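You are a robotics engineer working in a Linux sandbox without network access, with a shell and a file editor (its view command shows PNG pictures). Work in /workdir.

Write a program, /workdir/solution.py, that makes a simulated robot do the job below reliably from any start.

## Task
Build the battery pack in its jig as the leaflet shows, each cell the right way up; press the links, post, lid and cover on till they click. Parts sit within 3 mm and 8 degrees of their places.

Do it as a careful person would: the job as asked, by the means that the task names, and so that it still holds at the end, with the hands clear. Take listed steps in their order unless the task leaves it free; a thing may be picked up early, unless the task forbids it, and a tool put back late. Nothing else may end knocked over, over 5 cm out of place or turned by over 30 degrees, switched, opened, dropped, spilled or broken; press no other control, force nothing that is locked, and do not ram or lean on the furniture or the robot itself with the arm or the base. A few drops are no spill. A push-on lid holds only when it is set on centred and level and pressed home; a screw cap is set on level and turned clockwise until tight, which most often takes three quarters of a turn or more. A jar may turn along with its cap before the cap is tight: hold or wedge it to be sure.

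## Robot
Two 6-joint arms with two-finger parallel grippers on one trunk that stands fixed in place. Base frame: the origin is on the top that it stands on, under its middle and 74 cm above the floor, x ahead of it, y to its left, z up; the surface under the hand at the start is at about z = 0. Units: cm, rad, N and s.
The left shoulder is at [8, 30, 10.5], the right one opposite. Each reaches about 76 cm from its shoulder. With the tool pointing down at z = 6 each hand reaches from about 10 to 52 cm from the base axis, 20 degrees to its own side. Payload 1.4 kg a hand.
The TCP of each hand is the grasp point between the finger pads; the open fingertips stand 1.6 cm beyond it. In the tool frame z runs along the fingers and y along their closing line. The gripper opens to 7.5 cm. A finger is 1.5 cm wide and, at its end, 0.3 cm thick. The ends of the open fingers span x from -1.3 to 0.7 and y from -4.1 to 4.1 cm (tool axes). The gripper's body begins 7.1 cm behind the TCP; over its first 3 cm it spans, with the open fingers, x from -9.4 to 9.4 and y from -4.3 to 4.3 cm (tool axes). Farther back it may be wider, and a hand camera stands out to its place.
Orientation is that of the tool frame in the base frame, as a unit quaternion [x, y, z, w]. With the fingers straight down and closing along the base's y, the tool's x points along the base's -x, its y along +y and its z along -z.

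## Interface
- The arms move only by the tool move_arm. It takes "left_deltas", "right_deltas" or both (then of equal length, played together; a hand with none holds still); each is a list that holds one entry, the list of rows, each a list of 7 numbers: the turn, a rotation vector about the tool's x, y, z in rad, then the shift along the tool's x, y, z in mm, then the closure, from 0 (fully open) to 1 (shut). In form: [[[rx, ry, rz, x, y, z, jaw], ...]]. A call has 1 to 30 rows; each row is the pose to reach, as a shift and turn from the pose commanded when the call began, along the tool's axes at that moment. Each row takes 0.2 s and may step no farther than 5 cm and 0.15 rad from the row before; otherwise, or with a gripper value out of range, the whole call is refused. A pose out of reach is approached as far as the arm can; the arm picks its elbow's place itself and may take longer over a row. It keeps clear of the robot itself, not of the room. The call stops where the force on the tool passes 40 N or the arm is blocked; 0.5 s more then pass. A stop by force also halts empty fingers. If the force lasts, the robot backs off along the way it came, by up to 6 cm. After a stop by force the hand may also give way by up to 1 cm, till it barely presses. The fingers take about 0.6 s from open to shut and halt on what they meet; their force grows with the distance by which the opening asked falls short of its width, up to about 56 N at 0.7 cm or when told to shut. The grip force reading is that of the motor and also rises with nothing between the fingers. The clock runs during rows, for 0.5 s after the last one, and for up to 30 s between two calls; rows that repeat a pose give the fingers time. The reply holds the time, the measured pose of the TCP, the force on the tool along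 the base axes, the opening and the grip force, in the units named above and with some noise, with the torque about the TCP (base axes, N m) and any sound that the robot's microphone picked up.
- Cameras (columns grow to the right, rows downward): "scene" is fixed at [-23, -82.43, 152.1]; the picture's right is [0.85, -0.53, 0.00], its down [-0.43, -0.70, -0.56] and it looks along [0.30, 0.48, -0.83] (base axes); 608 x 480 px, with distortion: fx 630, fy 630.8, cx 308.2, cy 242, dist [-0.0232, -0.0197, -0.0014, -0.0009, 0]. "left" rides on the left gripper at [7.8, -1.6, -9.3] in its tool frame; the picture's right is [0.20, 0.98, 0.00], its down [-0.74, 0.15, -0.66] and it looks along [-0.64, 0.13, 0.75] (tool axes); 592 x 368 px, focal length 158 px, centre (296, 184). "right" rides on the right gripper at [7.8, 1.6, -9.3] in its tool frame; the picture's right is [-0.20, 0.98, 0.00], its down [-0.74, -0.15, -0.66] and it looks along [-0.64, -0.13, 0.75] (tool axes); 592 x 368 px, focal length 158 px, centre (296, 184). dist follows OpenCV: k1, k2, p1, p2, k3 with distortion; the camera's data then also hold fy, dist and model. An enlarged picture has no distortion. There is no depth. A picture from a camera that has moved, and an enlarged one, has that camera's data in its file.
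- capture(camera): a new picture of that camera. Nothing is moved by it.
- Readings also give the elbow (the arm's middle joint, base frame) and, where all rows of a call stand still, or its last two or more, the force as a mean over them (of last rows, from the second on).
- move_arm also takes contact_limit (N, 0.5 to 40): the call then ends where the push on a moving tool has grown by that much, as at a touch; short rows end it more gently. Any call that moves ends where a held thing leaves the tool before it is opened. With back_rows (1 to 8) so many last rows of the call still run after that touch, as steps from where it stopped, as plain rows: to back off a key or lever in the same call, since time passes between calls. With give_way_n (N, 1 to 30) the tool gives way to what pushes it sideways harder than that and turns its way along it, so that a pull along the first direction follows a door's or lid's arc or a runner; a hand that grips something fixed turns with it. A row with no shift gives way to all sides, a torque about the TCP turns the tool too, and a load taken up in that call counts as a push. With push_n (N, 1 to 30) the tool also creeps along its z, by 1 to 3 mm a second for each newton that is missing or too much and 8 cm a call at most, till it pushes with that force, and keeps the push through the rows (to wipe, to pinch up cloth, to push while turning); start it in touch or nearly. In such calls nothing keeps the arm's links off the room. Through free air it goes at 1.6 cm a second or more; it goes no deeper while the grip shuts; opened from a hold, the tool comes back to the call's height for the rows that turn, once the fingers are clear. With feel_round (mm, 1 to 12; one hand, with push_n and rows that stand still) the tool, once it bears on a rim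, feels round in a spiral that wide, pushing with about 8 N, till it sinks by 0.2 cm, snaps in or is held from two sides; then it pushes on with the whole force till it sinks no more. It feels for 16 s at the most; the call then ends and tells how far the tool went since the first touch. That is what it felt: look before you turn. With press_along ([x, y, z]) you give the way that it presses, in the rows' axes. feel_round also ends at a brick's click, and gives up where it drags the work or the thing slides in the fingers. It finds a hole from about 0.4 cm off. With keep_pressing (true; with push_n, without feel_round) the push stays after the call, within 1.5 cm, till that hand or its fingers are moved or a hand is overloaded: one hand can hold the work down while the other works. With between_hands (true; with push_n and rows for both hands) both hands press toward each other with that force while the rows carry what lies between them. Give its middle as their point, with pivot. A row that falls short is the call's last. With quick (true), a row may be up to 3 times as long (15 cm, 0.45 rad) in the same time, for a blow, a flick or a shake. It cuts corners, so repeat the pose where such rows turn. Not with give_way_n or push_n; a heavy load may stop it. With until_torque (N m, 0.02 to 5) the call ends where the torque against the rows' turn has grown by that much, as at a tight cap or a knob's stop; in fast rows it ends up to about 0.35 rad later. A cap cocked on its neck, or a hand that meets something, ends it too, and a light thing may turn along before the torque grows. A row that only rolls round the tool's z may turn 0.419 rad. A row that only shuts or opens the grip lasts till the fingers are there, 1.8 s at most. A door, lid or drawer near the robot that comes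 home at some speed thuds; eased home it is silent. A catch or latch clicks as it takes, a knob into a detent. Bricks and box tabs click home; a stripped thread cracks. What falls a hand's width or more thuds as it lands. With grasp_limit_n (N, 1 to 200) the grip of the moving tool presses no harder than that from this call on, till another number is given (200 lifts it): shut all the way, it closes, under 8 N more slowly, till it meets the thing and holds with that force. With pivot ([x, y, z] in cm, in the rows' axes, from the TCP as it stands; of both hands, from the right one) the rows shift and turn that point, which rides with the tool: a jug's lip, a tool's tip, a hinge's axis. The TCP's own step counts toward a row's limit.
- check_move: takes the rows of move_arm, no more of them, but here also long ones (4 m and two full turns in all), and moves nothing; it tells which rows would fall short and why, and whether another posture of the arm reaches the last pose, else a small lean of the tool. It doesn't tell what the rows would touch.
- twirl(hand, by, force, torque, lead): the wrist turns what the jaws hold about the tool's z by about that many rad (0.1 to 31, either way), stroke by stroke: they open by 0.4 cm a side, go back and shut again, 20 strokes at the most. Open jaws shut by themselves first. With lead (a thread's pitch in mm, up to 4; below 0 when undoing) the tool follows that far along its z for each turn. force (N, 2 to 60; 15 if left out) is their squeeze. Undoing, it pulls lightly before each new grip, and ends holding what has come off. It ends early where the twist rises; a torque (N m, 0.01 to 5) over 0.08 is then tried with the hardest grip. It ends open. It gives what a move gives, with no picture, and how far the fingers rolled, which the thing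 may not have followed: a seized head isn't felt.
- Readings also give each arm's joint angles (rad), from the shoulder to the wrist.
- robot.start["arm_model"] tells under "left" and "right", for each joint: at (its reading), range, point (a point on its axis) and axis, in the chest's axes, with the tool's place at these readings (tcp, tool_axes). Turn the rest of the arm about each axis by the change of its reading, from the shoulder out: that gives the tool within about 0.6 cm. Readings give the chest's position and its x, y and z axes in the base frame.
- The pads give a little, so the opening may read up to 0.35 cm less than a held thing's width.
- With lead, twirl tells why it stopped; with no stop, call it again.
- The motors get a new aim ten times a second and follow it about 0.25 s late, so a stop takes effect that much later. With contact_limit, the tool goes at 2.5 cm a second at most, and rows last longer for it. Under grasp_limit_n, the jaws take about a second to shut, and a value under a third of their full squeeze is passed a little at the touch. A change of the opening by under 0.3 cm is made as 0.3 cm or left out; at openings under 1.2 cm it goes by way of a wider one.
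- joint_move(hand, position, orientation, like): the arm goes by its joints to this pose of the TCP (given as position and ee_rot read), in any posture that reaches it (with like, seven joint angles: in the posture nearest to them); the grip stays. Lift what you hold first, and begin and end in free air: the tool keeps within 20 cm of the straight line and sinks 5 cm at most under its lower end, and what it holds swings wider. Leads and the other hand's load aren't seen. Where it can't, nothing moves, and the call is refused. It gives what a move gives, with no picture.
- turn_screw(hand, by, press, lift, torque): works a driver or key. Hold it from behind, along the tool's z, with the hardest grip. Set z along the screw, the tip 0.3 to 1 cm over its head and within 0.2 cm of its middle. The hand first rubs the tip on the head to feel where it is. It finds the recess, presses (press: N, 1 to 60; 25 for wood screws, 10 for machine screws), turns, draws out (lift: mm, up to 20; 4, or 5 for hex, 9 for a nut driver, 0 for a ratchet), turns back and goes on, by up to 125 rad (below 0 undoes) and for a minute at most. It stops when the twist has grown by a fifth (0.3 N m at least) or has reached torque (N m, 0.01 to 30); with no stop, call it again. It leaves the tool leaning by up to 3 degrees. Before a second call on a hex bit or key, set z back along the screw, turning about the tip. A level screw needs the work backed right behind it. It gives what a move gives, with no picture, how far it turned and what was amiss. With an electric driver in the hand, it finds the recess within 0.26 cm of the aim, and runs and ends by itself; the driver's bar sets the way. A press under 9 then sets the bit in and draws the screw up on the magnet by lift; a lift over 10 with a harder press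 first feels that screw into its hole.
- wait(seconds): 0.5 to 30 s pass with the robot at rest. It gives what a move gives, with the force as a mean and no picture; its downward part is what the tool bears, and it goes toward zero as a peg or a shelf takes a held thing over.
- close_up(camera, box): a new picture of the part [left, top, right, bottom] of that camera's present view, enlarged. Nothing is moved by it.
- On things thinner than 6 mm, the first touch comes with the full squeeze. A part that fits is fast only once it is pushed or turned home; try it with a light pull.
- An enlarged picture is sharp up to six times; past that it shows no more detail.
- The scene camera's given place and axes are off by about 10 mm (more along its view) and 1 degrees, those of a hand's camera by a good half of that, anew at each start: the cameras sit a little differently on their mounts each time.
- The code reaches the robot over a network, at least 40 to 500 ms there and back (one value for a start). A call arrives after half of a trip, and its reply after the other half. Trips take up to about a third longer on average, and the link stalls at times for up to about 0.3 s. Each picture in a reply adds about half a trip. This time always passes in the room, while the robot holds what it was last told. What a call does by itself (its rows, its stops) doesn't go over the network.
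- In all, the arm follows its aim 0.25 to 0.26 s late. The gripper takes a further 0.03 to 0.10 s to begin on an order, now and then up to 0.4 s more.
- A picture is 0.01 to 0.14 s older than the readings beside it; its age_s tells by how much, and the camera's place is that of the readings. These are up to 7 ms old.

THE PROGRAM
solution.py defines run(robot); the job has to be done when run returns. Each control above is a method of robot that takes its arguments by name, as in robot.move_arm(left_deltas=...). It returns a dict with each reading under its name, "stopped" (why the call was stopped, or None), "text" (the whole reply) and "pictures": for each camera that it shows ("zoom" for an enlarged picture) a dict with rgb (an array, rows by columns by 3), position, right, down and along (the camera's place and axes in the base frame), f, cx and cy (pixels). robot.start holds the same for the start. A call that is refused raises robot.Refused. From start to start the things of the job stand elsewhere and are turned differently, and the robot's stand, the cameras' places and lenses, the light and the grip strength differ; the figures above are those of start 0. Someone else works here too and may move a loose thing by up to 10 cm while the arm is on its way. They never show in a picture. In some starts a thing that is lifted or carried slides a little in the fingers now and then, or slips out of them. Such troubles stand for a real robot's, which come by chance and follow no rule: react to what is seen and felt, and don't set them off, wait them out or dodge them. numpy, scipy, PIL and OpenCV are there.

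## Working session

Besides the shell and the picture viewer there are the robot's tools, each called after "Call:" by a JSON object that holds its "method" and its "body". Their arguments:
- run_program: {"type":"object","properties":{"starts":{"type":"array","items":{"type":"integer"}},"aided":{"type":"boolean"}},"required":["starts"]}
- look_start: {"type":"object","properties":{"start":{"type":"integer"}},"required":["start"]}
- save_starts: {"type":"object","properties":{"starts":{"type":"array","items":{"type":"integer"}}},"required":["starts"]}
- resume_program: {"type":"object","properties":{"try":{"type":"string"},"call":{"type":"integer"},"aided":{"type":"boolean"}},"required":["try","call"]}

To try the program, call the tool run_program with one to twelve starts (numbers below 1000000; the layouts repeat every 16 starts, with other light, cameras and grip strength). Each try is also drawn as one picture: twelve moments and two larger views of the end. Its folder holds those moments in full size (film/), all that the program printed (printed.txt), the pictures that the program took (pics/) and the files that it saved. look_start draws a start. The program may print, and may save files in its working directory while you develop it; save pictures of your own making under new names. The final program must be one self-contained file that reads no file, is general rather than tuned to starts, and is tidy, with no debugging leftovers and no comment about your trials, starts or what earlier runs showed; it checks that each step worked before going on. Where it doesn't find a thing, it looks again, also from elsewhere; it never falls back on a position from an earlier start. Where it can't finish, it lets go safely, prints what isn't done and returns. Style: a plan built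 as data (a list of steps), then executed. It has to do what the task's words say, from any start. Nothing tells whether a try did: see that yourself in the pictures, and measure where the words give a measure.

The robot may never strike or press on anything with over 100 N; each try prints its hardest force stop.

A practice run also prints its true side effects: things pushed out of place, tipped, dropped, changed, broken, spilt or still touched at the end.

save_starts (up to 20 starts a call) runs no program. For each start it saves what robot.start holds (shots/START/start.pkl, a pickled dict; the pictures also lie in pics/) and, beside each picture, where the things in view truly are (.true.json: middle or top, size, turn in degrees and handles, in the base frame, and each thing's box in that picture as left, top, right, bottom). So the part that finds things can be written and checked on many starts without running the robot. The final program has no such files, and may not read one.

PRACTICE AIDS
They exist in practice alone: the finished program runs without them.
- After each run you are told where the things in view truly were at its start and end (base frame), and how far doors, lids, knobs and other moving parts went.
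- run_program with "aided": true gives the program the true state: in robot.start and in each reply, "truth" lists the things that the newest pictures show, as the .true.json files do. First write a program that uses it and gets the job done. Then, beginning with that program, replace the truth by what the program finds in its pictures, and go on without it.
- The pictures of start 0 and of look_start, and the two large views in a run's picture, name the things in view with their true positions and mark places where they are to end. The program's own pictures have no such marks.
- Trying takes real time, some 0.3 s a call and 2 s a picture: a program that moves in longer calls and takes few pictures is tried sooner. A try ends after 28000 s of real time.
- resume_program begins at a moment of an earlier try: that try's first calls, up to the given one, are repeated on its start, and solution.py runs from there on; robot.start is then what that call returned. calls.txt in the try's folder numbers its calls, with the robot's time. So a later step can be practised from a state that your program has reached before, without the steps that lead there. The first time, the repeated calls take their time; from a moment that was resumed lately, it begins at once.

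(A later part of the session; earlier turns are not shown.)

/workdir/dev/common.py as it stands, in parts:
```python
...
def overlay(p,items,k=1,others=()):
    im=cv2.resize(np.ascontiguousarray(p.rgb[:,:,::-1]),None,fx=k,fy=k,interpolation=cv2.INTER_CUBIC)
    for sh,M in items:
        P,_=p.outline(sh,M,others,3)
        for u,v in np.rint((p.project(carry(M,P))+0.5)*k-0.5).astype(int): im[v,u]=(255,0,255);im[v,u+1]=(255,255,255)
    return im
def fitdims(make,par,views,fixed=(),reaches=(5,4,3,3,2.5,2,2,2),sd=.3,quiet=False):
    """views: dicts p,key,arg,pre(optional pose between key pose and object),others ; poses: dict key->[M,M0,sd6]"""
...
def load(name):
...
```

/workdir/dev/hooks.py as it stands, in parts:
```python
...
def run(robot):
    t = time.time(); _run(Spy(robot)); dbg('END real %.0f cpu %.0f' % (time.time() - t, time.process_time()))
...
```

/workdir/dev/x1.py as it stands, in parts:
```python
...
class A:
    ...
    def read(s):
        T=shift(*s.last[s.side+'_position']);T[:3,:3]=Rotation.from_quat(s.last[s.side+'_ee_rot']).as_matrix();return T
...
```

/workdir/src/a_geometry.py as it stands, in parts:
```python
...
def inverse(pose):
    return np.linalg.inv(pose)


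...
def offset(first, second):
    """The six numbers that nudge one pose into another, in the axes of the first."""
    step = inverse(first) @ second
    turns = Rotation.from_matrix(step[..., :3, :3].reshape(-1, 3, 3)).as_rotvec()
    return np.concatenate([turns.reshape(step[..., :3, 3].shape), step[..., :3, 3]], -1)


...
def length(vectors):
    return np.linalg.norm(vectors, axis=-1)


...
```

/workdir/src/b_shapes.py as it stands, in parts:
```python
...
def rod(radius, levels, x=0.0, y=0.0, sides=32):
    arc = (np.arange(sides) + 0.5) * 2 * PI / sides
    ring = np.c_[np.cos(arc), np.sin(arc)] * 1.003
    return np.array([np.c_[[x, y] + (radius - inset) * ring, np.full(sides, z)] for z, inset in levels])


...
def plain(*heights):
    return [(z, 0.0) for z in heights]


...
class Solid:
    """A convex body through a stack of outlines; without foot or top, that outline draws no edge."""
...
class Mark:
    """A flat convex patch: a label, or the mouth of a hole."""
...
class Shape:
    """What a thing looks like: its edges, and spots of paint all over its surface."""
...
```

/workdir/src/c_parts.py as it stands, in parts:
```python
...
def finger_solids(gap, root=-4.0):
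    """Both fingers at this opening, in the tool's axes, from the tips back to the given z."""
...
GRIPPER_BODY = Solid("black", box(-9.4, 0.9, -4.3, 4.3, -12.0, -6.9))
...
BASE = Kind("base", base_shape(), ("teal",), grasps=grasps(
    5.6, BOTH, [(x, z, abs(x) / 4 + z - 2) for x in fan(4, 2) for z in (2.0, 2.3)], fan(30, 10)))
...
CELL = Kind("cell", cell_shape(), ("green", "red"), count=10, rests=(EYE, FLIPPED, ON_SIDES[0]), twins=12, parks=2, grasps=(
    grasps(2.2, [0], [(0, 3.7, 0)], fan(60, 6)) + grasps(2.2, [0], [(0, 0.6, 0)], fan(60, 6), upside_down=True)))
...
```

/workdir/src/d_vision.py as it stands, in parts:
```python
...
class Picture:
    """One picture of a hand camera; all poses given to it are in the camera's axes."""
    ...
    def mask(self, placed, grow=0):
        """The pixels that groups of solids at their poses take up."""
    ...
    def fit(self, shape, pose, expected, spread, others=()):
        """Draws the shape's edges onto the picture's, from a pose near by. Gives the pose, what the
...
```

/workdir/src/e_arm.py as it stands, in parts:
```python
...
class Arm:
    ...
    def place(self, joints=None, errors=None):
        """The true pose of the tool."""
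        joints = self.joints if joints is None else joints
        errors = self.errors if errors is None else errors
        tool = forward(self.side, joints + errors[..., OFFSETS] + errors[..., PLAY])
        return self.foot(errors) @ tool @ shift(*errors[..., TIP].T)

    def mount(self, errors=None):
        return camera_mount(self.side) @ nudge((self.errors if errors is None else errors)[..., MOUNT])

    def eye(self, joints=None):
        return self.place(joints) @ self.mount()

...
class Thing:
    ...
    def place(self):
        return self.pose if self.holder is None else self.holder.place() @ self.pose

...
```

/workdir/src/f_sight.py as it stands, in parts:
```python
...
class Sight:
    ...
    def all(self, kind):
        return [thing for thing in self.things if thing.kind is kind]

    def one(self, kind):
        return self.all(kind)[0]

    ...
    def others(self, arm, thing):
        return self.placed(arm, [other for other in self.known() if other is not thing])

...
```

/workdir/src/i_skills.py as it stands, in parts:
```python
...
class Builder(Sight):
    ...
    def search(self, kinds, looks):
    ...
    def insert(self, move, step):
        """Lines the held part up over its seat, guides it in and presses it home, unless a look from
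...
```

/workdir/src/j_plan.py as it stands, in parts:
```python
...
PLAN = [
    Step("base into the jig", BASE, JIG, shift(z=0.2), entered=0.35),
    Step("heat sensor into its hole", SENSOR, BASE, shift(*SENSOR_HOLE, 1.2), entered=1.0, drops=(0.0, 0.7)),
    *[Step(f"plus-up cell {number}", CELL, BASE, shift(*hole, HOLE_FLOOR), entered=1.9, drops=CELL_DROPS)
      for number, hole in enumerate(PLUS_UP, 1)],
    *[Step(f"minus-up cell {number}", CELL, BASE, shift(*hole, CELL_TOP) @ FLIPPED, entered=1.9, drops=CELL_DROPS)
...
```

```bash
cd /workdir && python3 - <<'E'
import re
L=open('runs/027_start56/out.txt').read().split('\n')
i=[k for k,l in enumerate(L) if l.startswith('ACCOMPLISH plus-up cell 5')][0]
n=0
for l in L[i:i+175]:
    print(l[:150])
E
```

```text
ACCOMPLISH plus-up cell 5 ============================== cpu 7.7/93
NEXT_MOVE right cell (30.19 -11.67 4.60 y-175.2 t180.0) w2.2 tool [ 30.19 -11.67   5.  ] tilt 0  drop 0.00 final False cpu 0.2/93
  P r t420.5 n1 [ 31.16 -38.4   11.4 ] off [-0.61 -0.13 -4.18] c F [ 1.  0. -1.] g2.79 
  P r t426.1 n23 [ 30.   -11.66  11.93] off [-1.85  0.1  -0.72] w F [-3. -0. -0.] g2.79 
  P r t427.1 n1 [ 30.08 -11.59  11.91] off [-0.39  0.09  1.83] c F [-3. -1. -2.] g3.69 
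  M 145 r rack e0.96 p0.89 OK (32.26 -7.04 -0.11 y99.5 t0.1) step [ 0.02 -0.01  0.15  0.75  0.36 -0.43]
VIEW missing  cpu 0.9/94
  M 146 r cell e0.82 p0.86 OK (30.19 -11.63 4.71 y-175.2 t179.6) step [ 0.21 -0.31 -0.02 -0.07  0.46 -1.09]
  P r t430.1 n2 [ 30.19 -11.57   8.09] off [-0.31  0.62  0.74] w F [-0.  1.  0.] g3.69 
  P r t432.2 n5 [ 30.23 -11.56   5.07] off [0.12 0.76 0.54] w F [-0. -1.  1.] g3.69 
  P r t433.3 n1 [ 30.24 -11.54   5.03] off [2.08 0.83 5.1 ] c F [0. 0. 4.] g2.11 
  P r t435.0 n5 [ 30.38 -11.61   7.99] off [ 1.37 -0.72 -0.39] w F [ 1.  1. -1.] g2.11 
  M 147 r cell e0.74 p0.90 OK (30.33 -11.55 7.50 y-175.2 t179.0) step [ 0.62 -0.41  0.    0.01  0.44  0.66]
NEXT_MOVE right cell (30.33 -11.55 7.50 y-175.3 t179.1) w2.2 tool [ 31.92 -27.13   6.73] tilt 0 (31.88 -27.09 4.80 y99.1 t179.7) drop 1.45 final True 
  P r t439.1 n11 [ 31.83 -27.07  11.64] off [-0.88  0.62  3.54] w F [4. 1. 2.] g2.11 
  M 148 r base e0.73 p0.81 OK (31.49 -32.67 0.25 y-81.1 t0.1) step [ 0.01  0.2  -0.22  0.27  0.17  0.34]
  M 149 r cell e0.75 p0.94 OK (31.76 -26.97 11.17 y-170.8 t179.3) step [ 0.14 -0.08 -0.02  0.2   0.1  -0.33]
  P r t442.1 n1 [ 31.9  -27.26  10.58] off [-0.6  -1.07 -2.01] w F [-2.  1.  0.] g2.11 
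  P r t443.0 n1 [ 31.89 -27.15  10.81] off [-0.72  0.03  0.24] w F [ 0.  0. -2.] g2.11 
  P r t444.5 n4 [ 32.04 -27.13   9.91] off [ 0.8   0.19 -0.97] w F [-1.  1.  0.] g2.10 
  P r t446.1 n4 [ 32.09 -27.12   9.21] off [1.29 0.35 1.03] w F [ 2. -1.  1.] g2.10 
  P r t447.6 n4 [ 32.04 -27.18   8.33] off [ 0.81 -0.29 -0.85] w F [-0.  1.  2.] g2.10 
  P r t449.1 n4 [ 32.1  -27.08   8.1 ] off [1.4  0.68 5.67] w F [ 2. -0.  6.] g2.10 
  P r t453.5 n18 [ 32.05 -27.13   8.07] off [ 0.89  0.19 10.73] c F [-1.  0.  6.] g2.10 
  P r t457.8 n18 [ 32.05 -27.09   8.06] off [ 0.89  0.58 10.91] c F [-0.  0.  6.] g2.10 
  P r t462.1 n18 [ 32.01 -27.1    8.07] off [ 0.49  0.48 11.09] c F [0. 1. 5.] g2.10 
  P r t466.4 n18 [ 31.99 -27.15   8.07] off [ 0.29 -0.02 10.99] c F [ 1. -0.  6.] g2.10 
  P r t470.6 n18 [ 31.98 -27.11   8.06] off [ 0.18  0.38 10.89] c F [-2.  1.  6.] g2.10 
  P r t472.6 n6 [ 32.11 -27.21  11.01] off [ 1.48 -0.53 -2.74] w F [-2.  1. -1.] g2.10 
RECOVER 1
  P l t473.5 n1 [23.13 41.39 17.04] off [-1.59 -0.91  0.28] c F [-1. -1. -1.] g0.00 
  P r t474.5 n1 [ 32.14 -27.13  11.04] off [0.29 0.79 0.29] c F [-2. -0. -2.] g2.10 
NEXT_MOVE right cell (32.08 -27.08 10.59 y-170.9 t179.9) w2.2 tool [ 31.93 -27.17   6.73] tilt 1 (31.90 -27.11 4.83 y99.0 t179.8) drop 1.45 final True
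  P r t477.6 n10 [ 31.88 -27.22  11.56] off [-0.43 -0.43  3.01] w F [2. 1. 0.] g2.10 
  M 150 r base e0.77 p0.69 OK (31.51 -32.68 0.30 y-81.2 t0.2) step [ 0.1   0.03 -0.21  0.3   0.28  0.65]
  M 151 r cell e0.70 p0.92 OK (31.86 -27.15 11.06 y159.0 t179.1) step [-0.18 -0.38 -0.   -0.1  -0.06  0.25]
  P r t480.6 n1 [ 31.91 -27.05  10.75] off [-0.21  1.26 -0.47] w F [0. 1. 2.] g2.10 
  P r t481.5 n1 [ 31.9  -27.2   10.46] off [-0.37 -0.32 -3.39] w F [-2. -0. -2.] g2.10 
  P r t482.4 n1 [ 31.94 -27.1   11.06] off [0.08 0.69 2.57] w F [ 2. -0. -2.] g2.10 
  P r t483.3 n1 [ 31.93 -27.2   10.66] off [ 0.01 -0.3  -1.41] w F [-3.  0. -2.] g2.10 
  P r t484.2 n1 [ 31.95 -27.14  10.91] off [0.19 0.28 1.07] w F [2. 0. 1.] g2.10 
  P r t485.7 n4 [ 31.98 -27.22  10.11] off [ 0.51 -0.52 -0.02] w F [-1.  1.  0.] g2.10 
  P r t487.2 n4 [ 31.96 -27.18   9.41] off [ 0.31 -0.06  1.01] w F [1. 0. 0.] g2.10 
  P r t488.5 n2 [ 32.01 -27.17   8.82] off [ 0.8  -0.    2.17] w F [ 1.  0. -0.] g2.10 
  P r t490.0 n4 [ 31.81 -27.2    7.91] off [-1.27 -0.24 -1.12] w F [-2.  1. -1.] g2.10 
  P r t491.6 n4 [ 31.83 -27.08   7.14] off [-0.99  0.89  0.25] w F [-0. -1. -0.] g2.10 
  P r t492.7 n2 [ 31.86 -27.18   6.62] off [-0.68 -0.1  -0.27] w F [-0.  0.  1.] g2.10 
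  P r t493.6 n1 [ 31.8  -27.1    6.64] off [-0.6   0.78  0.19] c F [-2. -0. -2.] g2.10 
  P r t495.0 n1 [ 31.83 -27.12   6.64] off [-0.3   0.59  0.19] c F [-1. -0. -0.] g2.81 
  P r t496.7 n5 [ 31.84 -27.19   9.76] off [ 0.1  -0.65  1.21] w F [-0. -0. -2.] g2.81 
  P r t497.6 n1 [ 31.81 -27.15  12.82] off [-0.32  0.34  0.85] w F [-2.  0. -3.] g2.81 
  M 152 r base e0.75 p0.76 OK (31.40 -32.65 0.23 y-80.9 t0.1) step [-0.15  0.03  0.06 -0.15 -0.81 -0.23]
  M 153 r cell e0.72 p0.90 OK (31.77 -27.01 5.13 y99.1 t179.0) step [-0.77 -0.31 -0.04  1.17 -1.14 -2.86]
INSPECT minus-up cell 1 [-0.7  -0.29  0.    0.76 -0.76 -1.8 ] cpu 1.2/100
ACCOMPLISH minus-up cell 1 ============================== cpu 7.5/100
NEXT_MOVE right cell (36.15 -14.94 4.60 y155.4 t180.0) w2.2 tool [ 36.15 -14.94   5.  ] tilt 0  drop 0.00 final False cpu 0.2/101
  P r t500.5 n1 [ 31.9  -27.2   12.85] off [-0.15  1.41 -4.2 ] c F [ 0.  0. -2.] g2.81 
  P r t502.5 n6 [ 36.3  -14.96  11.82] off [ 1.48 -0.26 -1.73] w F [-2. -1. -2.] g2.81 
  P r t503.7 n1 [ 36.32 -14.94  11.85] off [ 0.25 -1.    2.4 ] c F [-3. -1. -1.] g3.70 
  M 154 r rack e0.98 p0.91 OK (32.27 -7.06 -0.10 y99.4 t0.1) step [ 0.03 -0.02  0.08  0.5   0.18 -0.34]
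VIEW missing  cpu 1.1/102
  M 155 r cell e0.82 p0.80 OK (36.22 -14.84 4.74 y155.4 t179.8) step [ 0.06 -0.22 -0.02 -0.25  1.23 -1.41]
  P r t507.0 n2 [ 36.24 -14.78   8.05] off [-0.08  0.86  0.38] w F [4. 1. 1.] g3.70 
  P r t509.3 n5 [ 36.18 -14.92   5.03] off [-0.72 -0.52  0.18] w F [1. 0. 2.] g3.70 
  P r t510.4 n1 [ 36.17 -14.92   4.97] off [1.39 0.71 5.29] c F [-1. -0.  1.] g2.11 
  P r t512.2 n5 [ 36.25 -14.97   7.94] off [ 0.84 -0.5  -0.27] w F [-1. -1. -2.] g2.11 
  M 156 r cell e0.68 p0.87 OK (36.34 -14.95 7.52 y155.3 t179.6) step [ 0.12 -0.37 -0.   -0.41  0.36  0.68]
NEXT_MOVE right cell (36.34 -14.95 7.52 y155.3 t179.6) w2.2 tool [ 29.7  -30.11   6.72] tilt 0 (29.75 -30.19 4.85 y99.0 t179.8) drop 1.45 final True c
  P r t517.6 n18 [ 29.68 -30.25  11.42] off [-0.18 -1.41  0.9 ] w F [ 2. -0.  2.] g2.11 
  M 157 r base e0.65 p0.59 OK (31.53 -32.64 0.26 y-80.9 t0.3) step [ 0.15 -0.03  0.09 -0.1   0.67  0.1 ]
  M 158 r cell e0.74 p0.58 OK (29.71 -30.25 11.11 y98.8 t179.0) step [ 0.11 -0.45 -0.    0.82  0.29 -1.25]
  P r t520.5 n1 [ 29.6  -30.08  10.46] off [-0.91  1.04 -2.53] w F [-0.  1.  2.] g2.11 
  P r t521.5 n1 [ 29.55 -30.19  10.67] off [-1.4  -0.12 -0.43] w F [3. 0. 0.] g2.11 
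  P r t522.4 n1 [ 29.73 -30.11  10.8 ] off [0.37 0.75 0.87] w F [-3. -0. -3.] g2.11 
  P r t524.0 n4 [ 29.72 -30.25   9.91] off [ 0.32 -0.71 -0.93] w F [ 0.  1. -0.] g2.11 
  P r t525.5 n4 [ 29.73 -30.18   9.12] off [ 0.42 -0.03  0.11] w F [-0. -0.  1.] g2.11 
  P r t526.5 n2 [ 29.71 -30.13   8.4 ] off [0.23 0.55 0.79] w F [-0.  0. -0.] g2.11 
  P r t527.7 n2 [ 29.69 -30.09   7.55] off [ 0.03  0.92 -0.5 ] w F [0. 0. 1.] g2.11 
  P r t529.2 n4 [ 29.69 -30.11   6.74] off [-0.05  0.72 -0.09] w F [-1. -0.  1.] g2.11 
  P r t530.1 n1 [ 29.69 -30.03   6.49] off [0.04 1.49 0.09] w F [ 1. -0.  0.] g2.11 
  P r t531.1 n1 [ 29.69 -30.01   6.5 ] off [0.   0.2  0.09] c F [-1.  0. -0.] g2.11 
  P r t532.1 n1 [ 29.71 -30.02   6.51] off [0.1  0.11 0.19] c F [-1.  0. -1.] g2.81 
  P r t533.9 n5 [ 29.82 -30.1    9.6 ] off [ 1.15 -0.84  0.93] w F [-0.  1. -1.] g2.81 
  P r t534.8 n1 [ 29.81 -30.1   12.85] off [-0.15  0.05  1.28] w F [-1.  0. -1.] g2.81 
  M 159 r base e0.68 p0.61 OK (31.45 -32.67 0.19 y-81.1 t0.1) step [-0.1   0.05 -0.13  0.05 -0.3  -0.61]
  M 160 r cell e0.61 p0.84 -- (29.75 -30.16 4.87 y99.0 t179.6) step [-0.13 -0.27 -0.    0.31 -0.06 -0.38]
  M 161 r cell e0.85 p0.88 OK (29.80 -29.92 5.33 y99.0 t179.8) step [ 0.15 -0.11  0.01  2.59  0.89 -5.  ]
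TROUBLE in inspect the cell does not sit right
RECOVER 2
  P l t537.7 n1 [23.26 41.41 17.11] off [1.48 0.21 0.71] c F [2. 1. 1.] g0.00 
  P r t538.6 n1 [ 29.87 -30.07  12.9 ] off [0.4  0.21 0.19] c F [-2.  1. -1.] g2.81 
NEXT_MOVE right cell (34.09 -2.44 4.54 y169.6 t179.9) w2.2 tool [34.09 -2.44  4.94] tilt 0  drop 0.00 final False cpu 0.1/106
  P r t539.7 n1 [ 29.86 -30.08  12.9 ] off [0.3  0.11 0.19] c F [-1.  1. -0.] g2.81 
  P r t552.9 n57 [34.08 -2.48 11.89] off [-0.21 -1.86  2.57] c F [-2. -3. -2.] g2.81 
  P r t554.0 n1 [34.09 -2.47 11.9 ] off [-0.06 -1.51  2.99] c F [-1. -2. -1.] g3.70 
  M 162 r rack e0.98 p0.96 OK (32.31 -7.03 -0.11 y99.5 t0.1) step [ 0.   -0.12  0.09  0.79 -0.22 -0.35]
VIEW missing  cpu 0.6/107
  M 163 r cell e0.79 p0.63 OK (34.35 -2.63 4.71 y169.6 t179.9) step [-0.1  -0.03  0.02 -2.98 -1.44 -1.69]
  P r t556.9 n2 [34.29 -2.53  8.15] off [-0.29  0.66  1.88] w F [4. 3. 0.] g3.70 
  P r t559.5 n6 [34.39 -2.53  4.99] off [0.79 0.65 0.34] w F [0. 0. 2.] g3.70 
  P r t560.5 n1 [34.39 -2.49  5.  ] off [0.99 1.95 6.54] c F [-1.  0.  2.] g2.10 
  P r t562.2 n5 [34.57 -2.51  7.94] off [ 1.81 -0.19 -0.6 ] w F [ 0.  0. -2.] g2.10 
  M 164 r cell e0.69 p0.21 -- (34.62 -2.54 7.49 y-40.0 t179.3) step [-1.2  -0.17  0.01  0.63  0.23  0.22]
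NEXT_MOVE right cell (34.62 -2.54 7.49 y-40.0 t179.3) w2.2 tool [ 29.75 -30.11   7.1 ] tilt 1 (29.75 -30.19 4.83 y99.0 t179.8) drop 1.80 final True cp
  P r t567.6 n17 [ 29.52 -30.03  11.57] off [-2.32  0.81  2.96] w F [3. 1. 1.] g2.10 
  M 165 r base e0.65 p0.66 OK (31.52 -32.75 0.22 y-81.2 t0.3) step [ 0.1  -0.04 -0.18  0.98  0.34 -0.18]
  M 166 r cell e0.66 p0.74 OK (29.51 -30.05 11.13 y-81.2 t179.2) step [ 0.07 -0.02  0.01  0.14  0.09 -0.21]
  P r t570.4 n1 [ 29.65 -30.19  10.46] off [-1.16 -0.71 -2.76] w F [1. 1. 1.] g2.10 
  P r t571.2 n1 [ 29.71 -30.06  10.72] off [-0.57  0.58 -0.25] w F [-0. -0. -1.] g2.10 
  P r t572.8 n4 [ 29.84 -30.16   9.73] off [ 0.66 -0.36 -1.85] w F [-1.  0.  2.] g2.10 
  P r t574.0 n2 [ 29.76 -30.16   9.72] off [-0.14 -0.38  7.88] w F [1. 2. 5.] g2.10 
  P r t578.5 n19 [ 29.83 -30.14   9.69] off [ 0.57 -0.19 10.7 ] c F [-2.  0.  7.] g2.10 
  P r t582.8 n18 [ 29.88 -30.26   9.67] off [ 1.08 -1.36 10.8 ] c F [-1. -0.  7.] g2.10 
  P r t587.1 n18 [ 29.9  -30.23   9.67] off [ 1.28 -1.07 10.98] c F [-1.  0.  8.] g2.10 
  P r t591.4 n18 [ 29.93 -30.22   9.67] off [ 1.58 -0.97 11.01] c F [-2.  0.  7.] g2.10 
  P r t595.8 n18 [ 29.93 -30.22   9.67] off [ 1.58 -0.98 11.06] c F [-2.  1.  6.] g2.10 
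  P r t596.9 n2 [ 29.86 -30.26  10.99] off [ 0.94 -1.44 -2.5 ] w F [-4.  1. -2.] g2.10 
RECOVER 3
  P l t597.9 n1 [23.23 41.34 17.08] off [-0.18 -0.61 -0.38] c F [ 0. -1. -1.] g0.00 
  P r t598.7 n1 [ 29.89 -30.19  11.04] off [0.29 0.7  0.48] c F [-1. -0. -2.] g2.10 
NEXT_MOVE right cell (29.89 -30.28 10.59 y-81.2 t179.8) w2.2 tool [ 29.76 -30.3    7.07] tilt 1 (29.77 -30.21 4.82 y99.0 t179.8) drop 1.80 final True 
  P r t610.7 n49 [ 29.84 -30.33  11.18] off [1.52 0.95 3.86] c F [3. 0. 1.] g2.10 
  M 167 r base e0.67 p0.51 OK (31.52 -32.74 0.19 y-81.1 t0.2) step [-0.01 -0.08 -0.08  0.64  0.25 -0.34]
  M 168 r cell e0.75 p0.54 OK (29.87 -30.17 10.86 y99.1 t179.0) step [ 0.5  -0.85  0.01  0.92  0.29 -1.32]
  P r t613.7 n1 [ 29.78 -30.34  10.89] off [0.26 0.52 2.62] w F [ 5. -1.  1.] g2.10 
  P r t614.6 n1 [ 29.67 -30.39  10.42] off [-0.82  0.01 -2.08] w F [ 1. -0.  0.] g2.10 
  P r t615.5 n1 [ 29.67 -30.35  10.65] off [-0.83  0.43  0.25] w F [ 1.  0. -2.] g2.10 
  P r t617.0 n4 [ 29.76 -30.25   9.86] off [0.08 1.48 0.05] w F [-1. -1.  1.] g2.10 
  P r t618.5 n4 [ 29.73 -30.37   9.73] off [-0.2   0.21  6.73] w F [ 2. -0.  7.] g2.10 
  P r t622.9 n18 [ 29.7  -30.25   9.71] off [-0.52  1.4  10.84] c F [ 0. -1.  7.] g2.10 
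  P r t627.2 n18 [ 29.73 -30.23   9.71] off [-0.22  1.6  11.01] c F [-1. -0.  5.] g2.10 
  P r t631.5 n18 [ 29.75 -30.17   9.71] off [-0.02  2.19 10.99] c F [-1. -1.  7.] g2.10 
  P r t635.8 n18 [ 29.75 -30.16   9.71] off [-0.03  2.29 10.97] c F [-0.  0.  5.] g2.10 
  P r t640.1 n18 [ 29.79 -30.16   9.71] off [ 0.37  2.29 11.  ] c F [0. 0. 5.] g2.10 
  P r t641.2 n2 [ 29.79 -30.3   11.05] off [ 0.37  0.94 -0.74] w F [-2.  1. -2.] g2.10 
RECOVER 4
  P l t642.2 n1 [23.3  41.34 17.1 ] off [0.79 0.01 0.2 ] c F [-1. -0. -0.] g0.00 
  P r t643.1 n1 [ 29.84 -30.18  11.09] off [0.48 1.17 0.39] c F [ 0. -0.  0.] g2.10 
NEXT_MOVE right cell (29.86 -30.00 10.76 y99.0 t179.4) w2.2 tool [ 29.88 -30.07   6.94] tilt 1 (29.77 -30.21 4.80 y99.0 t179.8) drop 1.80 final True c
  P r t661.0 n41 [ 29.92 -29.97  11.04] off [1.01 0.77 3.33] c F [ 1. -0.  1.] g2.10 
  M 169 r base e0.72 p0.62 OK (31.51 -32.62 0.20 y-80.7 t0.3) step [ 0.08 -0.12  0.37 -0.57  0.29 -0.12]
  M 170 r cell e0.75 p0.83 OK (29.82 -30.19 10.71 y-111.2 t179.4) step [ 0.54 -0.16  0.01  0.06  0.09 -0.11]
  P r t663.8 n1 [ 29.95 -30.09  10.67] off [ 0.68 -0.36  0.51] w F [1. 1. 0.] g2.10 
  P r t665.3 n4 [ 29.87 -29.99   9.93] off [-0.1   0.65  0.62] w F [-1. -1.  1.] g2.10 
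  P r t666.8 n4 [ 29.89 -30.11   9.7 ] off [ 0.11 -0.54  5.69] w F [2. 1. 6.] g2.10 
  P r t671.2 n18 [ 29.8  -30.05   9.69] off [-0.8   0.01 10.94] c F [-0. -0.  6.] g2.10 
  P r t675.5 n18 [ 29.81 -30.1    9.69] off [-0.69 -0.48 11.  ] c F [0. 0. 6.] g2.10 
  P r t679.8 n18 [ 29.86 -30.12   9.7 ] off [-0.19 -0.68 11.11] c F [1. 0. 7.] g2.10 
  P r t684.1 n18 [ 29.85 -30.15   9.7 ] off [-0.29 -0.97 10.97] c F [-0.  0.  6.] g2.10 
  P r t688.5 n18 [ 29.88 -30.17   9.7 ] off [ 0.02 -1.18 11.02] c F [-1.  0.  5.] g2.10 
  P r t689.6 n2 [ 29.83 -30.15  11.11] off [-0.51 -0.95 -0.06] w F [-3.  1. -3.] g2.10 
RECOVER 5
  P l t690.5 n1 [23.36 41.31 17.12] off [ 0.51 -0.3   0.21] c F [0. 0. 0.] g0.00 
  P r t691.4 n1 [ 29.9  -30.11  11.16] off [0.7  0.39 0.5 ] c F [ 1.  0. -1.] g2.10 
NEXT_MOVE right cell (29.78 -30.26 10.84 y-110.8 t179.5) w2.2 tool [ 29.73 -30.39   6.92] tilt 1 (29.76 -30.20 4.79 y99.1 t179.8) drop 1.80 final True
  P r t708.5 n41 [ 29.8  -30.4   11.58] off [ 1.22 -0.11  4.06] c F [0. 1. 1.] g2.08 
  M 171 r base e0.65 p0.33 -- (31.64 -32.74 0.26 y-81.0 t0.5) step [ 0.22 -0.09 -0.02  0.86  1.38  0.56]
  M 172 r cell e0.74 p0.68 OK (29.75 -30.10 11.25 y99.0 t178.7) step [ 0.22 -0.41 -0.    0.26  0.09 -0.28]
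  P r t711.0 n1 [ 29.67 -30.45  10.47] off [-0.78 -0.3  -1.44] w F [0. 2. 2.] g2.08 
  P r t712.0 n1 [ 29.59 -30.34  10.46] off [-1.58  0.86 -1.59] w F [-0. -0. -1.] g2.08 
  P r t712.9 n1 [ 29.84 -30.48  10.72] off [ 0.92 -0.58  1.01] w F [ 1. -1. -3.] g2.08 
  P r t713.8 n1 [ 29.83 -30.4   10.68] off [0.81 0.29 0.61] w F [ 2. -1.  1.] g2.08 
  P r t715.3 n4 [ 29.84 -30.51  10.47] off [ 0.93 -0.88  5.9 ] w F [-1. -1.  5.] g2.08 
  P r t719.5 n18 [ 29.8  -30.36  10.43] off [ 0.51  0.61 10.69] c F [-1. -0.  6.] g2.08 
  P r t723.9 n18 [ 29.83 -30.36  10.42] off [ 0.81  0.62 10.9 ] c F [-0. -1.  8.] g2.08 
  P r t728.2 n18 [ 29.58 -30.33   9.71] off [-1.66  1.    3.88] c F [ 0. -0.  2.] g2.08 
  P r t729.7 n4 [ 29.55 -30.27   9.63] off [-1.98  1.57  7.19] w F [ 1. -1.  8.] g2.08 
  P r t734.0 n18 [ 29.51 -30.24   9.63] off [-2.37  1.88 11.03] c F [-1.  1.  8.] g2.08 
  P r t738.3 n18 [ 29.55 -30.24   9.63] off [-1.97  1.9  11.01] c F [1. 0. 7.] g2.08 
  P r t742.6 n18 [ 29.59 -30.15   9.62] off [-1.58  2.77 10.89] c F [0. 1. 6.] g2.08 
  P r t746.9 n18 [ 29.6  -30.16   9.62] off [-1.49  2.67 10.97] c F [-0. -0.  7.] g2.10 
  P r t751.3 n18 [ 29.62 -30.14   9.62] off [-1.29  2.87 10.98] c F [-1.  0.  6.] g2.10 
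  P r t752.4 n2 [ 29.76 -30.27  10.89] off [ 0.13  1.51 -2.29] w F [-1.  1. -2.] g2.10 
RECOVER 6
  P l t753.3 n1 [23.35 41.3  17.12] off [-0.   -0.1  -0.01] c F [ 0. -1. -1.] g0.00 
```

```bash
cd /workdir && cat > dev/insp.py <<'E'
import sys,re
for d in sys.argv[1:]:
    L=open(d+'/out.txt').read().split('\n');print(d)
    for i,l in enumerate(L):
        if l.startswith('INSPECT') or l.startswith('TROUBLE in inspect'):
            k=i-1;ms=[]
            while L[k].startswith('  M'): ms.insert(0,L[k]);k-=1
            print('  ',l[8:26].split('[')[0].ljust(18),' | '.join(' '.join(m.split()[i] for i in (1,3,-99) if i>0)[:9]+' '+' '.join(re.search(r'e[\d.]+ p[-\d.]+',m).group(0).split())+(' '+' '.join(m.split('step')[1].strip(' []').split()[3:]) if j else '') for j,m in enumerate(ms)))
E
python3 dev/insp.py runs/027_start{49,51,60,62} | cut -c1-170
```

```text
runs/027_start49
   base into the jig  88 jig e0.67 p0.87 | 89 base e0.78 p0.68 -0.52 0.34 0.01
   heat sensor into i 95 base e0.82 p0.49 | 96 sensor e0.93 p0.54 -0.16 0.08 0.63
   plus-up cell 1     106 base e0.88 p0.87 | 107 cell e0.80 p0.82 0.27 -0.95 2.14
   plus-up cell 2     115 base e0.72 p0.65 | 116 cell e0.79 p0.79 -1.14 -0.68 2.17
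   plus-up cell 3     123 base e0.81 p0.57 | 124 cell e0.83 p0.78 -0.94 -0.45 2.66
   plus-up cell 4     130 base e0.84 p0.76 | 131 cell e0.79 p0.80 -0.65 -0.84 2.12
   plus-up cell 5     140 base e0.75 p0.82 | 141 cell e0.56 p0.79 0.46 -0.09 0.59 | 142 cell e0.63 p0.73 1.75 0.05 1.01
   minus-up cell 1    148 base e0.79 p0.76 | 149 cell e0.64 p0.90 0.1 -1.42 -2.47
   minus-up cell 2    156 base e0.71 p0.41 | 157 cell e0.71 p0.90 1.5 -0.32 -3.18
   minus-up cell 3    163 base e0.74 p-0.06 | 164 cell e0.65 p0.85 -0.4 0.05 0.14
   minus-up cell 4    172 base e0.84 p0.09 | 173 cell e0.69 p0.87 1. 0.37 -1.49
   minus-up cell 5    179 base e0.74 p-0.07 | 180 cell e0.63 p0.81 0.41 -0.19 -0.55
   link 1             186 base e0.62 p-0.04 | 187 link e0.95 p0.63 0.33 0.79 1.25
   link 2             196 base e0.74 p0.36 | 197 link e0.98 p0.80 -0.09 0.06 1.62
   link 3             203 base e0.64 p0.16 | 204 link e0.99 p0.75 0.17 0.74 1.46
   link 4             211 base e0.64 p0.71 | 212 link e0.89 p0.79 0.19 0.04 1.48
   terminal post      244 base e0.00 p0.95 | 245 jig e0.00 p0.00 0. 0. 0. | 246 post e0.74 p-0.17 -0.48 1.48 1.62 | 247 post e0.65 p-0.23 0.17 1.32 0.06
   lid                255 base e0.00 p0.76 | 256 jig e0.73 p0.92 1.4 0.2 -0.08 | 257 lid e0.86 p0.84 0.06 0.8 0.34
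   contact cover      264 lid e0.85 p0.74 | 265 cover e0.99 p0.92 0.08 0.04 0.24
runs/027_start51
   base into the jig  124 jig e0.61 p0.57 | 125 base e0.86 p0.67 -0.22 -0.45 -0.71
   heat sensor into i 132 base e0.79 p0.56 | 133 senso e0.98 p0.74 -0.05 0.24 1.62
   plus-up cell 1     144 base e0.81 p0.77 | 145 cell e0.81 p0.76 0.42 -0.79 1.52
   plus-up cell 2     153 base e0.69 p0.50 | 154 cell e0.78 p0.78 -1.12 -0.43 1.72
   plus-up cell 3     161 base e0.82 p0.56 | 162 cell e0.84 p0.73 -1.01 -0.4 2.43
   plus-up cell 4     168 base e0.64 p0.82 | 169 cell e0.76 p0.71 0.75 0.07 1.24
   plus-up cell 5     175 base e0.83 p0.56 | 176 cell e0.82 p0.82 -0.95 -0.28 1.66
   minus-up cell 1    185 base e0.67 p0.33 | 186 cell e0.79 p0.94 1.18 1.25 -4.24
   minus-up cell 2    193 base e0.74 p0.34 | 194 cell e0.77 p0.63 2.02 0.04 -3.78
   in inspect the cel 200 base e0.70 p0.29 | 201 cell e0.61 p0.71 0.68 -0.29 -0.95 | 202 cell e0.95 p0.69 2.75 -0.56 -4.2
runs/027_start60
   base into the jig  182 jig e0.66 p0.79 | 183 base e0.80 p0.55 0.37 -0.04 -0.19
   heat sensor into i 192 base e0.80 p0.90 | 193 senso e0.94 p0.60 0.2 0.18 1.36
   plus-up cell 1     202 base e0.76 p0.85 | 203 cell e0.73 p0.77 0.01 -1.24 2.26
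   plus-up cell 2     216 base e0.61 p0.43 | 217 cell e0.82 p0.67 0.42 -0.72 2.37
   plus-up cell 3     224 base e0.74 p0.69 | 225 cell e0.80 p0.71 0.76 -0.24 3.09
   plus-up cell 4     232 base e0.80 p0.71 | 233 cell e0.72 p0.79 -0.84 0.32 1.7
   plus-up cell 5     240 base e0.69 p0.64 | 241 cell e0.77 p0.86 -0.9 0.17 2.28
   minus-up cell 1    249 base e0.70 p0.77 | 250 cell e0.64 p0.93 -0.08 -0.5 -0.98
   minus-up cell 2    258 base e0.60 p0.56 | 259 cell e0.66 p0.78 -0.92 -0.7 -2.94
   minus-up cell 3    267 base e0.61 p0.39 | 268 cell e0.72 p0.80 -1.41 0.24 -3.53
   minus-up cell 4    276 base e0.57 p-0.19 | 277 cell e0.67 p0.84 1.87 -1.1 -3.19
   minus-up cell 5    283 base e0.69 p0.13 | 284 cell e0.54 p0.92 1.02 -0.18 -1.36 | 285 cell e0.69 p0.91 1.87 -0.08 -2.28
   link 1             294 base e0.55 p0.33 | 295 link e0.96 p0.71 -0.16 -0.1 1.33
   link 2             301 base e0.58 p0.32 | 302 link e0.97 p0.80 0.12 0.69 0.83
   link 3             310 base e0.46 p0.10 | 311 jig e0.63 p0.72 0.77 -0.67 -0.17 | 312 link e0.94 p0.83 -0.23 -0.07 0.89
runs/027_start62
   base into the jig  114 jig e0.69 p0.82 | 115 base e0.82 p0.66 0.32 -0.21 -0.78
   heat sensor into i 123 base e0.82 p0.82 | 124 senso e1.00 p0.64 -0.29 -0.24 0.97
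   plus-up cell 1     133 base e0.84 p0.87 | 134 cell e0.82 p0.80 0.42 -0.94 2.24
   plus-up cell 2     144 base e0.82 p0.64 | 145 cell e0.79 p0.82 -0.76 -0.2 1.91
   plus-up cell 3     151 base e0.81 p0.60 | 152 cell e0.82 p0.87 -1.28 -0.28 2.22
   plus-up cell 4     168 base e0.86 p0.83 | 169 cell e0.81 p0.83 -0.78 -0.47 2.27
   plus-up cell 5     175 base e0.77 p0.59 | 176 cell e0.84 p0.87 -0.9 -0.24 2.22
   minus-up cell 1    189 base e0.78 p0.81 | 190 cell e0.75 p0.94 0.03 -1.5 -3.01
   minus-up cell 2    195 base e0.70 p0.42 | 196 cell e0.73 p0.87 1.68 -0.17 -3.1
   in inspect the cel 202 base e0.72 p0.14 | 203 cell e0.57 p0.93 0.65 0.5 -1.21 | 204 cell e0.99 p0.90 2.44 1.06 -4.3
```

```bash
cd /workdir && cat > dev/mont.py <<'E'
"""mont.py cols scale run:n run:n ... -> tmp/a.png"""
import sys,cv2,numpy as np,glob
c,s=int(sys.argv[1]),float(sys.argv[2]);ims=[];run=None
for a in sys.argv[3:]:
    if ':' in a: run,a=a.split(':')
    f=a if '/' in a else glob.glob('/workdir/runs/%s*%s/dbg/%04d.jpg'%(*run.split('/'),int(a)))[0]
    ims.append(cv2.resize(cv2.imread(f),(int(592*s),int(368*s)),interpolation=cv2.INTER_AREA))
while len(ims)%c: ims.append(ims[0]*0)
cv2.imwrite('/workdir/tmp/a.png',np.vstack([np.hstack(ims[i:i+c]) for i in range(0,len(ims),c)]))
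E
python3 dev/mont.py 2 1 027/56:160 161 153 165
```

```text
(no output)
```

View /workdir/tmp/a.png

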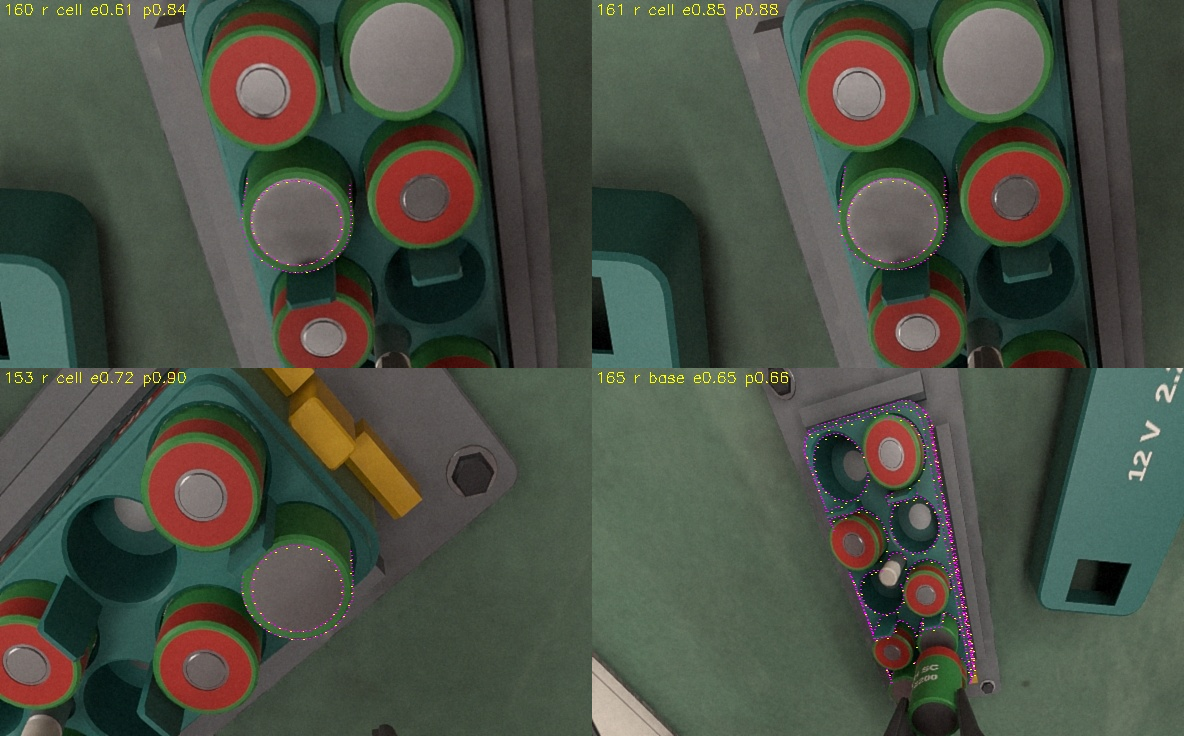

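```bash
cd /workdir && ls runs/027_start49/pics | sed -n '100,108p'; sed -n '120,130p' runs/027_start49/calls.txt; ls runs/027_start49/pics | wc -l; cat runs/027_start49/pics/$(ls runs/027_start49/pics | sed -n '101p'); du -sh runs; df -h /workdir | tail -1; sed -n 1,3p runs/027_start49/truth.txt | cut -c1-300
```

```text
071_zoom.png
072_zoom.json
072_zoom.png
073_zoom.json
073_zoom.png
076_left.json
076_left.png
077_zoom.json
077_zoom.png
120 185.3 s close_up
121 186.0 s close_up
122 187.0 s close_up
123 187.9 s close_up
124 189.5 s move_arm
125 191.5 s move_arm
126 192.5 s move_arm
127 193.4 s move_arm
128 194.6 s move_arm
129 196.3 s move_arm
130 196.5 s close_up
460
{"position": [20.39, 27.66, 26.19], "right": [-0.148, 0.989, 0.0024], "down": [0.7586, 0.1119, 0.6419], "along": [0.6345, 0.0968, -0.7668], "f": 938.3, "cx": 25.9, "cy": 445.2, "age_s": 0.142}1.5G	runs
/dev/vda        252G  3.1G   79G   4% /
None right pack base [38.0, 5.0, 2.7] y-95.0 t0|green cell [26.4, 26.6, 2.5] y-81.0 t180|green cell [14.3, 26.4, 2.2] y175.0 t0|green cell [27.1, 22.4, 2.5] y-81.0 t180|green cell [27.7, 18.3, 2.5] y-81.0 t0|green cell [30.5, 35.7, 2.5] y-81.0 t180|green cell [31.8, 27.4, 2.5] y-81.0 t0|green cell [
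None right pack base [38.0, 5.0, 2.7] y-95.0 t0|green cell [26.4, 26.6, 2.5] y-81.0 t180|green cell [14.3, 26.4, 2.2] y175.0 t0|green cell [27.1, 22.4, 2.5] y-81.0 t180|green cell [27.7, 18.3, 2.5] y-81.0 t0|green cell [30.5, 35.7, 2.5] y-81.0 t180|green cell [31.8, 27.4, 2.5] y-81.0 t0|green cell [
None right pack base [38.0, 5.0, 2.7] y-95.0 t0|green cell [14.3, 44.5, 2.2] y-134.0 t0|green cell [26.4, 26.6, 2.5] y-81.0 t180|green cell [14.3, 26.4, 2.2] y175.0 t0|green cell [27.1, 22.4, 2.5] y-81.0 t180|green cell [27.7, 18.3, 2.5] y-81.0 t0|green cell [30.5, 35.7, 2.5] y-81.0 t180|green cell 
```

```bash
cd /workdir && cat > dev/fitcell.py <<'E'
exec(open('/workdir/dev/common.py').read())
import re
def pics_before(run,name):
    t=None;n=0
    for l in open(run+'/out.txt'):
        m=re.match(r'  P (.) t([\d.]+)',l)
        if m: t=float(m.group(2));side=m.group(1);n=0
        if l.startswith('  M'): n+=1
        if l.startswith('ACCOMPLISH '+name): break
    calls=[l.split() for l in open(run+'/calls.txt')]
    i=min((k for k,c in enumerate(calls) if 'move_arm' in c),key=lambda k:abs(float(calls[k][1])-t))
    return side,[int(calls[i+1+k][0]) for k in range(n)]
def pic(run,n,arm):
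    f=glob.glob(run+'/pics/%03d_*.png'%n)[0];d=json.load(open(f[:-3]+'json'));d['rgb']=cv2.imread(f)[:,:,::-1].copy()
    p=Picture(d,arm.balance,arm.table);p.covered=p.mask([(finger_solids(arm.gap,-6.9)+[GRIPPER_BODY],inverse(arm.mount()))],1+p.focal/200);return p
def make(P,a):
    r=P['r']
    return Shape(Solid("green", rod(r, [(P['z0'], P['c0']), (P['z0']+.05, 0), (3.38, 0)]), top=False),
                 Solid("red", rod(r+.002, plain(3.38, 4.1)), creases=True),
                 Solid("green", rod(r, [(4.1, 0), (P['z1']-.05, 0), (P['z1'], P['c1'])]), foot=False),
                 Mark("red", rod(P['red'], plain(P['z1']))), Mark("metal", rod(P['nub'], plain(P['z1']+P['h']))),
                 Mark("metal", rod(P['disc'], plain(P['z0']))[:, ::-1]))
if __name__=='__main__':
  views=[];poses={}
  for run in glob.glob('runs/027_start*'):
    for i in range(2,12):
        if not os.path.exists(run+'/state_%02d.pkl'%i): continue
        w=load(run+'/state_%02d.pkl'%i);side,ns=pics_before(run,PLAN[i].name);arm=w.arms[side=='r']
        cell=min([t for t in w.all(CELL) if t.holder is w.one(BASE)],key=lambda t:length((t.pose-PLAN[i].seat)[:3,3]))
        base=w.one(BASE);pb=pic(run,ns[0],arm);M=inverse(arm.eye())@base.place();sp=np.diag([.01]*3+[.2]*3)**2
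        M2,_,e=pb.fit(base.shape,M,M,sp,w.others(arm,base))
        C=M2@PLAN[i].seat;key=(run,i);poses[key]=[C,C,[.01,.01,1e-4,.04,.04,.06]]
        oth=[(s,M2@inverse(M)@q) for s,q in w.others(arm,cell)]
        views.append(dict(p=pic(run,ns[-1],arm),key=key,others=oth))
  par=dict(r=1.1,z0=0,z1=4.3,c0=.05,c1=.05,red=.96,nub=.455,h=.03,disc=.9)
  par=fitdims(make,par,(views,poses),fixed=('z0','z1'),sd=.05)
  for k,(M,M0,_) in poses.items(): print(k,offset(M0,M)*[57,57,57,10,10,10])
  sh=make(par,0);ims=[overlay(v['p'],[(sh,poses[v['key']][0])],1,v['others']) for v in views[2:40:7]]
  cv2.imwrite('tmp/a.png',np.vstack([np.hstack(ims[:3]),np.hstack(ims[3:6])]))
E
python3 dev/fitcell.py
```

```text
Traceback (most recent call last):
  File "/workdir/dev/fitcell.py", line 30, in <module>
    base=w.one(BASE);pb=pic(run,ns[0],arm);M=inverse(arm.eye())@base.place();sp=np.diag([.01]*3+[.2]*3)**2
                        ~~~^^^^^^^^^^^^^^^
  File "/workdir/dev/fitcell.py", line 14, in pic
    f=glob.glob(run+'/pics/%03d_*.png'%n)[0];d=json.load(open(f[:-3]+'json'));d['rgb']=cv2.imread(f)[:,:,::-1].copy()
      ~~~~~~~~~~~~~~~~~~~~~~~~~~~~~~~~~~~^^^
IndexError: list index out of range
```

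```bash
cd /workdir && ls runs/027_start49/pics | grep png | sed -n '55,100p' | tr '\n' ' '; ls runs/027_start49/pics | tail -2; grep -n "close_up\|capture" runs/027_start49/calls.txt | sed -n '52,100p' | cut -d: -f2 | awk '{printf "%s ",$1}'; grep -c "close_up\|capture" runs/027_start49/calls.txt
```

```text
078_zoom.png 083_left.png 084_zoom.png 085_zoom.png 092_zoom.png 095_zoom.png 096_zoom.png 110_zoom.png 111_zoom.png 116_right.png 117_zoom.png 123_zoom.png 126_zoom.png 127_zoom.png 138_zoom.png 139_zoom.png 144_left.png 145_zoom.png 146_zoom.png 147_zoom.png 148_zoom.png 156_zoom.png 158_zoom.png 159_zoom.png 174_zoom.png 175_zoom.png 179_left.png 180_zoom.png 181_zoom.png 183_zoom.png 188_zoom.png 192_zoom.png 193_zoom.png 207_zoom.png 208_zoom.png 213_left.png 214_zoom.png 215_zoom.png 222_zoom.png 225_zoom.png 226_zoom.png 239_zoom.png 240_zoom.png 245_left.png 246_zoom.png 248_zoom.png 774_zoom.json
774_zoom.png
64 68 69 70 75 77 78 90 91 95 96 101 103 104 114 115 119 120 121 122 123 130 132 133 146 147 151 152 153 154 159 162 163 176 177 181 182 183 190 192 193 205 206 211 212 213 218 221 222 227
```

```bash
cd /workdir && python3 - <<'E'
s=open('dev/fitcell.py').read()
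s=s.replace("return side,[int(calls[i+1+k][0]) for k in range(n)]","m=sum('move_arm' not in c for c in calls[:i+1]);return side,[m+k for k in range(n)]")
s=s.replace("f=glob.glob(run+'/pics/%03d_*.png'%n)[0];","f=sorted(glob.glob(run+'/pics/*.png'),key=lambda f:int(os.path.basename(f).split('_')[0]))[n+3];")
open('dev/fitcell.py','w').write(s)
E
python3 dev/fitcell.py | cut -c1-150 | head -30
```

```text
q [0.28 0.83 0.88 0.99] r=1.121(1), c0=0.049(19), c1=0.102(33), red=0.977(1), nub=0.492(1), h=-0.029(2), disc=0.940(1)
('runs/027_start60', 2) [-0.441  0.403  0.     0.319 -0.125  0.045]
('runs/027_start60', 3) [ 0.1   -0.449  0.    -0.289 -0.467 -0.663]
('runs/027_start60', 4) [-0.099 -0.476 -0.    -0.151 -0.079  0.421]
('runs/027_start60', 5) [-0.128 -0.028  0.     0.202  0.198  0.122]
('runs/027_start60', 6) [0.19  0.449 0.    0.147 0.043 0.42 ]
('runs/027_start60', 7) [ 0.361  0.008  0.     0.053 -0.031  0.237]
('runs/027_start60', 8) [ 0.208 -0.383  0.     0.453 -0.481  0.013]
('runs/027_start60', 9) [-0.081 -0.203 -0.    -0.004  0.542 -0.437]
('runs/027_start60', 10) [ 0.023  0.02  -0.     0.394 -0.275  0.159]
('runs/027_start60', 11) [-0.136  0.199 -0.    -0.01  -0.316  0.205]
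('runs/027_start49', 2) [-0.58   0.075 -0.     0.07   0.15   0.268]
('runs/027_start49', 3) [ 0.14   0.368  0.    -0.004 -0.448  0.211]
('runs/027_start49', 4) [-0.425  0.267  0.     0.156 -0.197  0.743]
('runs/027_start49', 5) [-0.041  0.357  0.     0.211 -0.24   0.293]
('runs/027_start49', 6) [-0.174 -0.435  0.    -0.016  0.102  0.156]
('runs/027_start49', 7) [0.413 0.007 0.    0.424 0.101 0.082]
('runs/027_start49', 8) [ 0.027  0.28   0.    -0.338 -0.044 -0.207]
('runs/027_start49', 9) [ 0.067 -0.043  0.     0.815  0.39  -0.105]
('runs/027_start49', 10) [-0.504  0.179 -0.    -0.312 -0.422  0.273]
('runs/027_start49', 11) [ 0.231  0.229 -0.     0.212  0.067  0.199]
('runs/027_start51', 2) [-0.427  0.076  0.     0.322  0.011 -0.495]
('runs/027_start51', 3) [-0.067  0.265 -0.     0.003 -0.319 -0.416]
('runs/027_start51', 4) [-0.047 -0.027  0.    -0.246 -0.128 -0.043]
('runs/027_start51', 5) [ 0.468 -0.256  0.    -0.087 -0.261  0.352]
('runs/027_start51', 6) [-0.072  0.291  0.     0.067 -0.19   0.045]
('runs/027_start51', 7) [-0.093  0.016 -0.     0.042 -0.099 -0.309]
('runs/027_start51', 8) [0.096 0.226 0.    0.308 0.279 0.027]
('runs/027_start56', 2) [-0.346  0.275  0.     0.176 -0.132  0.042]
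('runs/027_start56', 3) [-0.033 -0.454 -0.    -0.172 -0.092  0.534]
```

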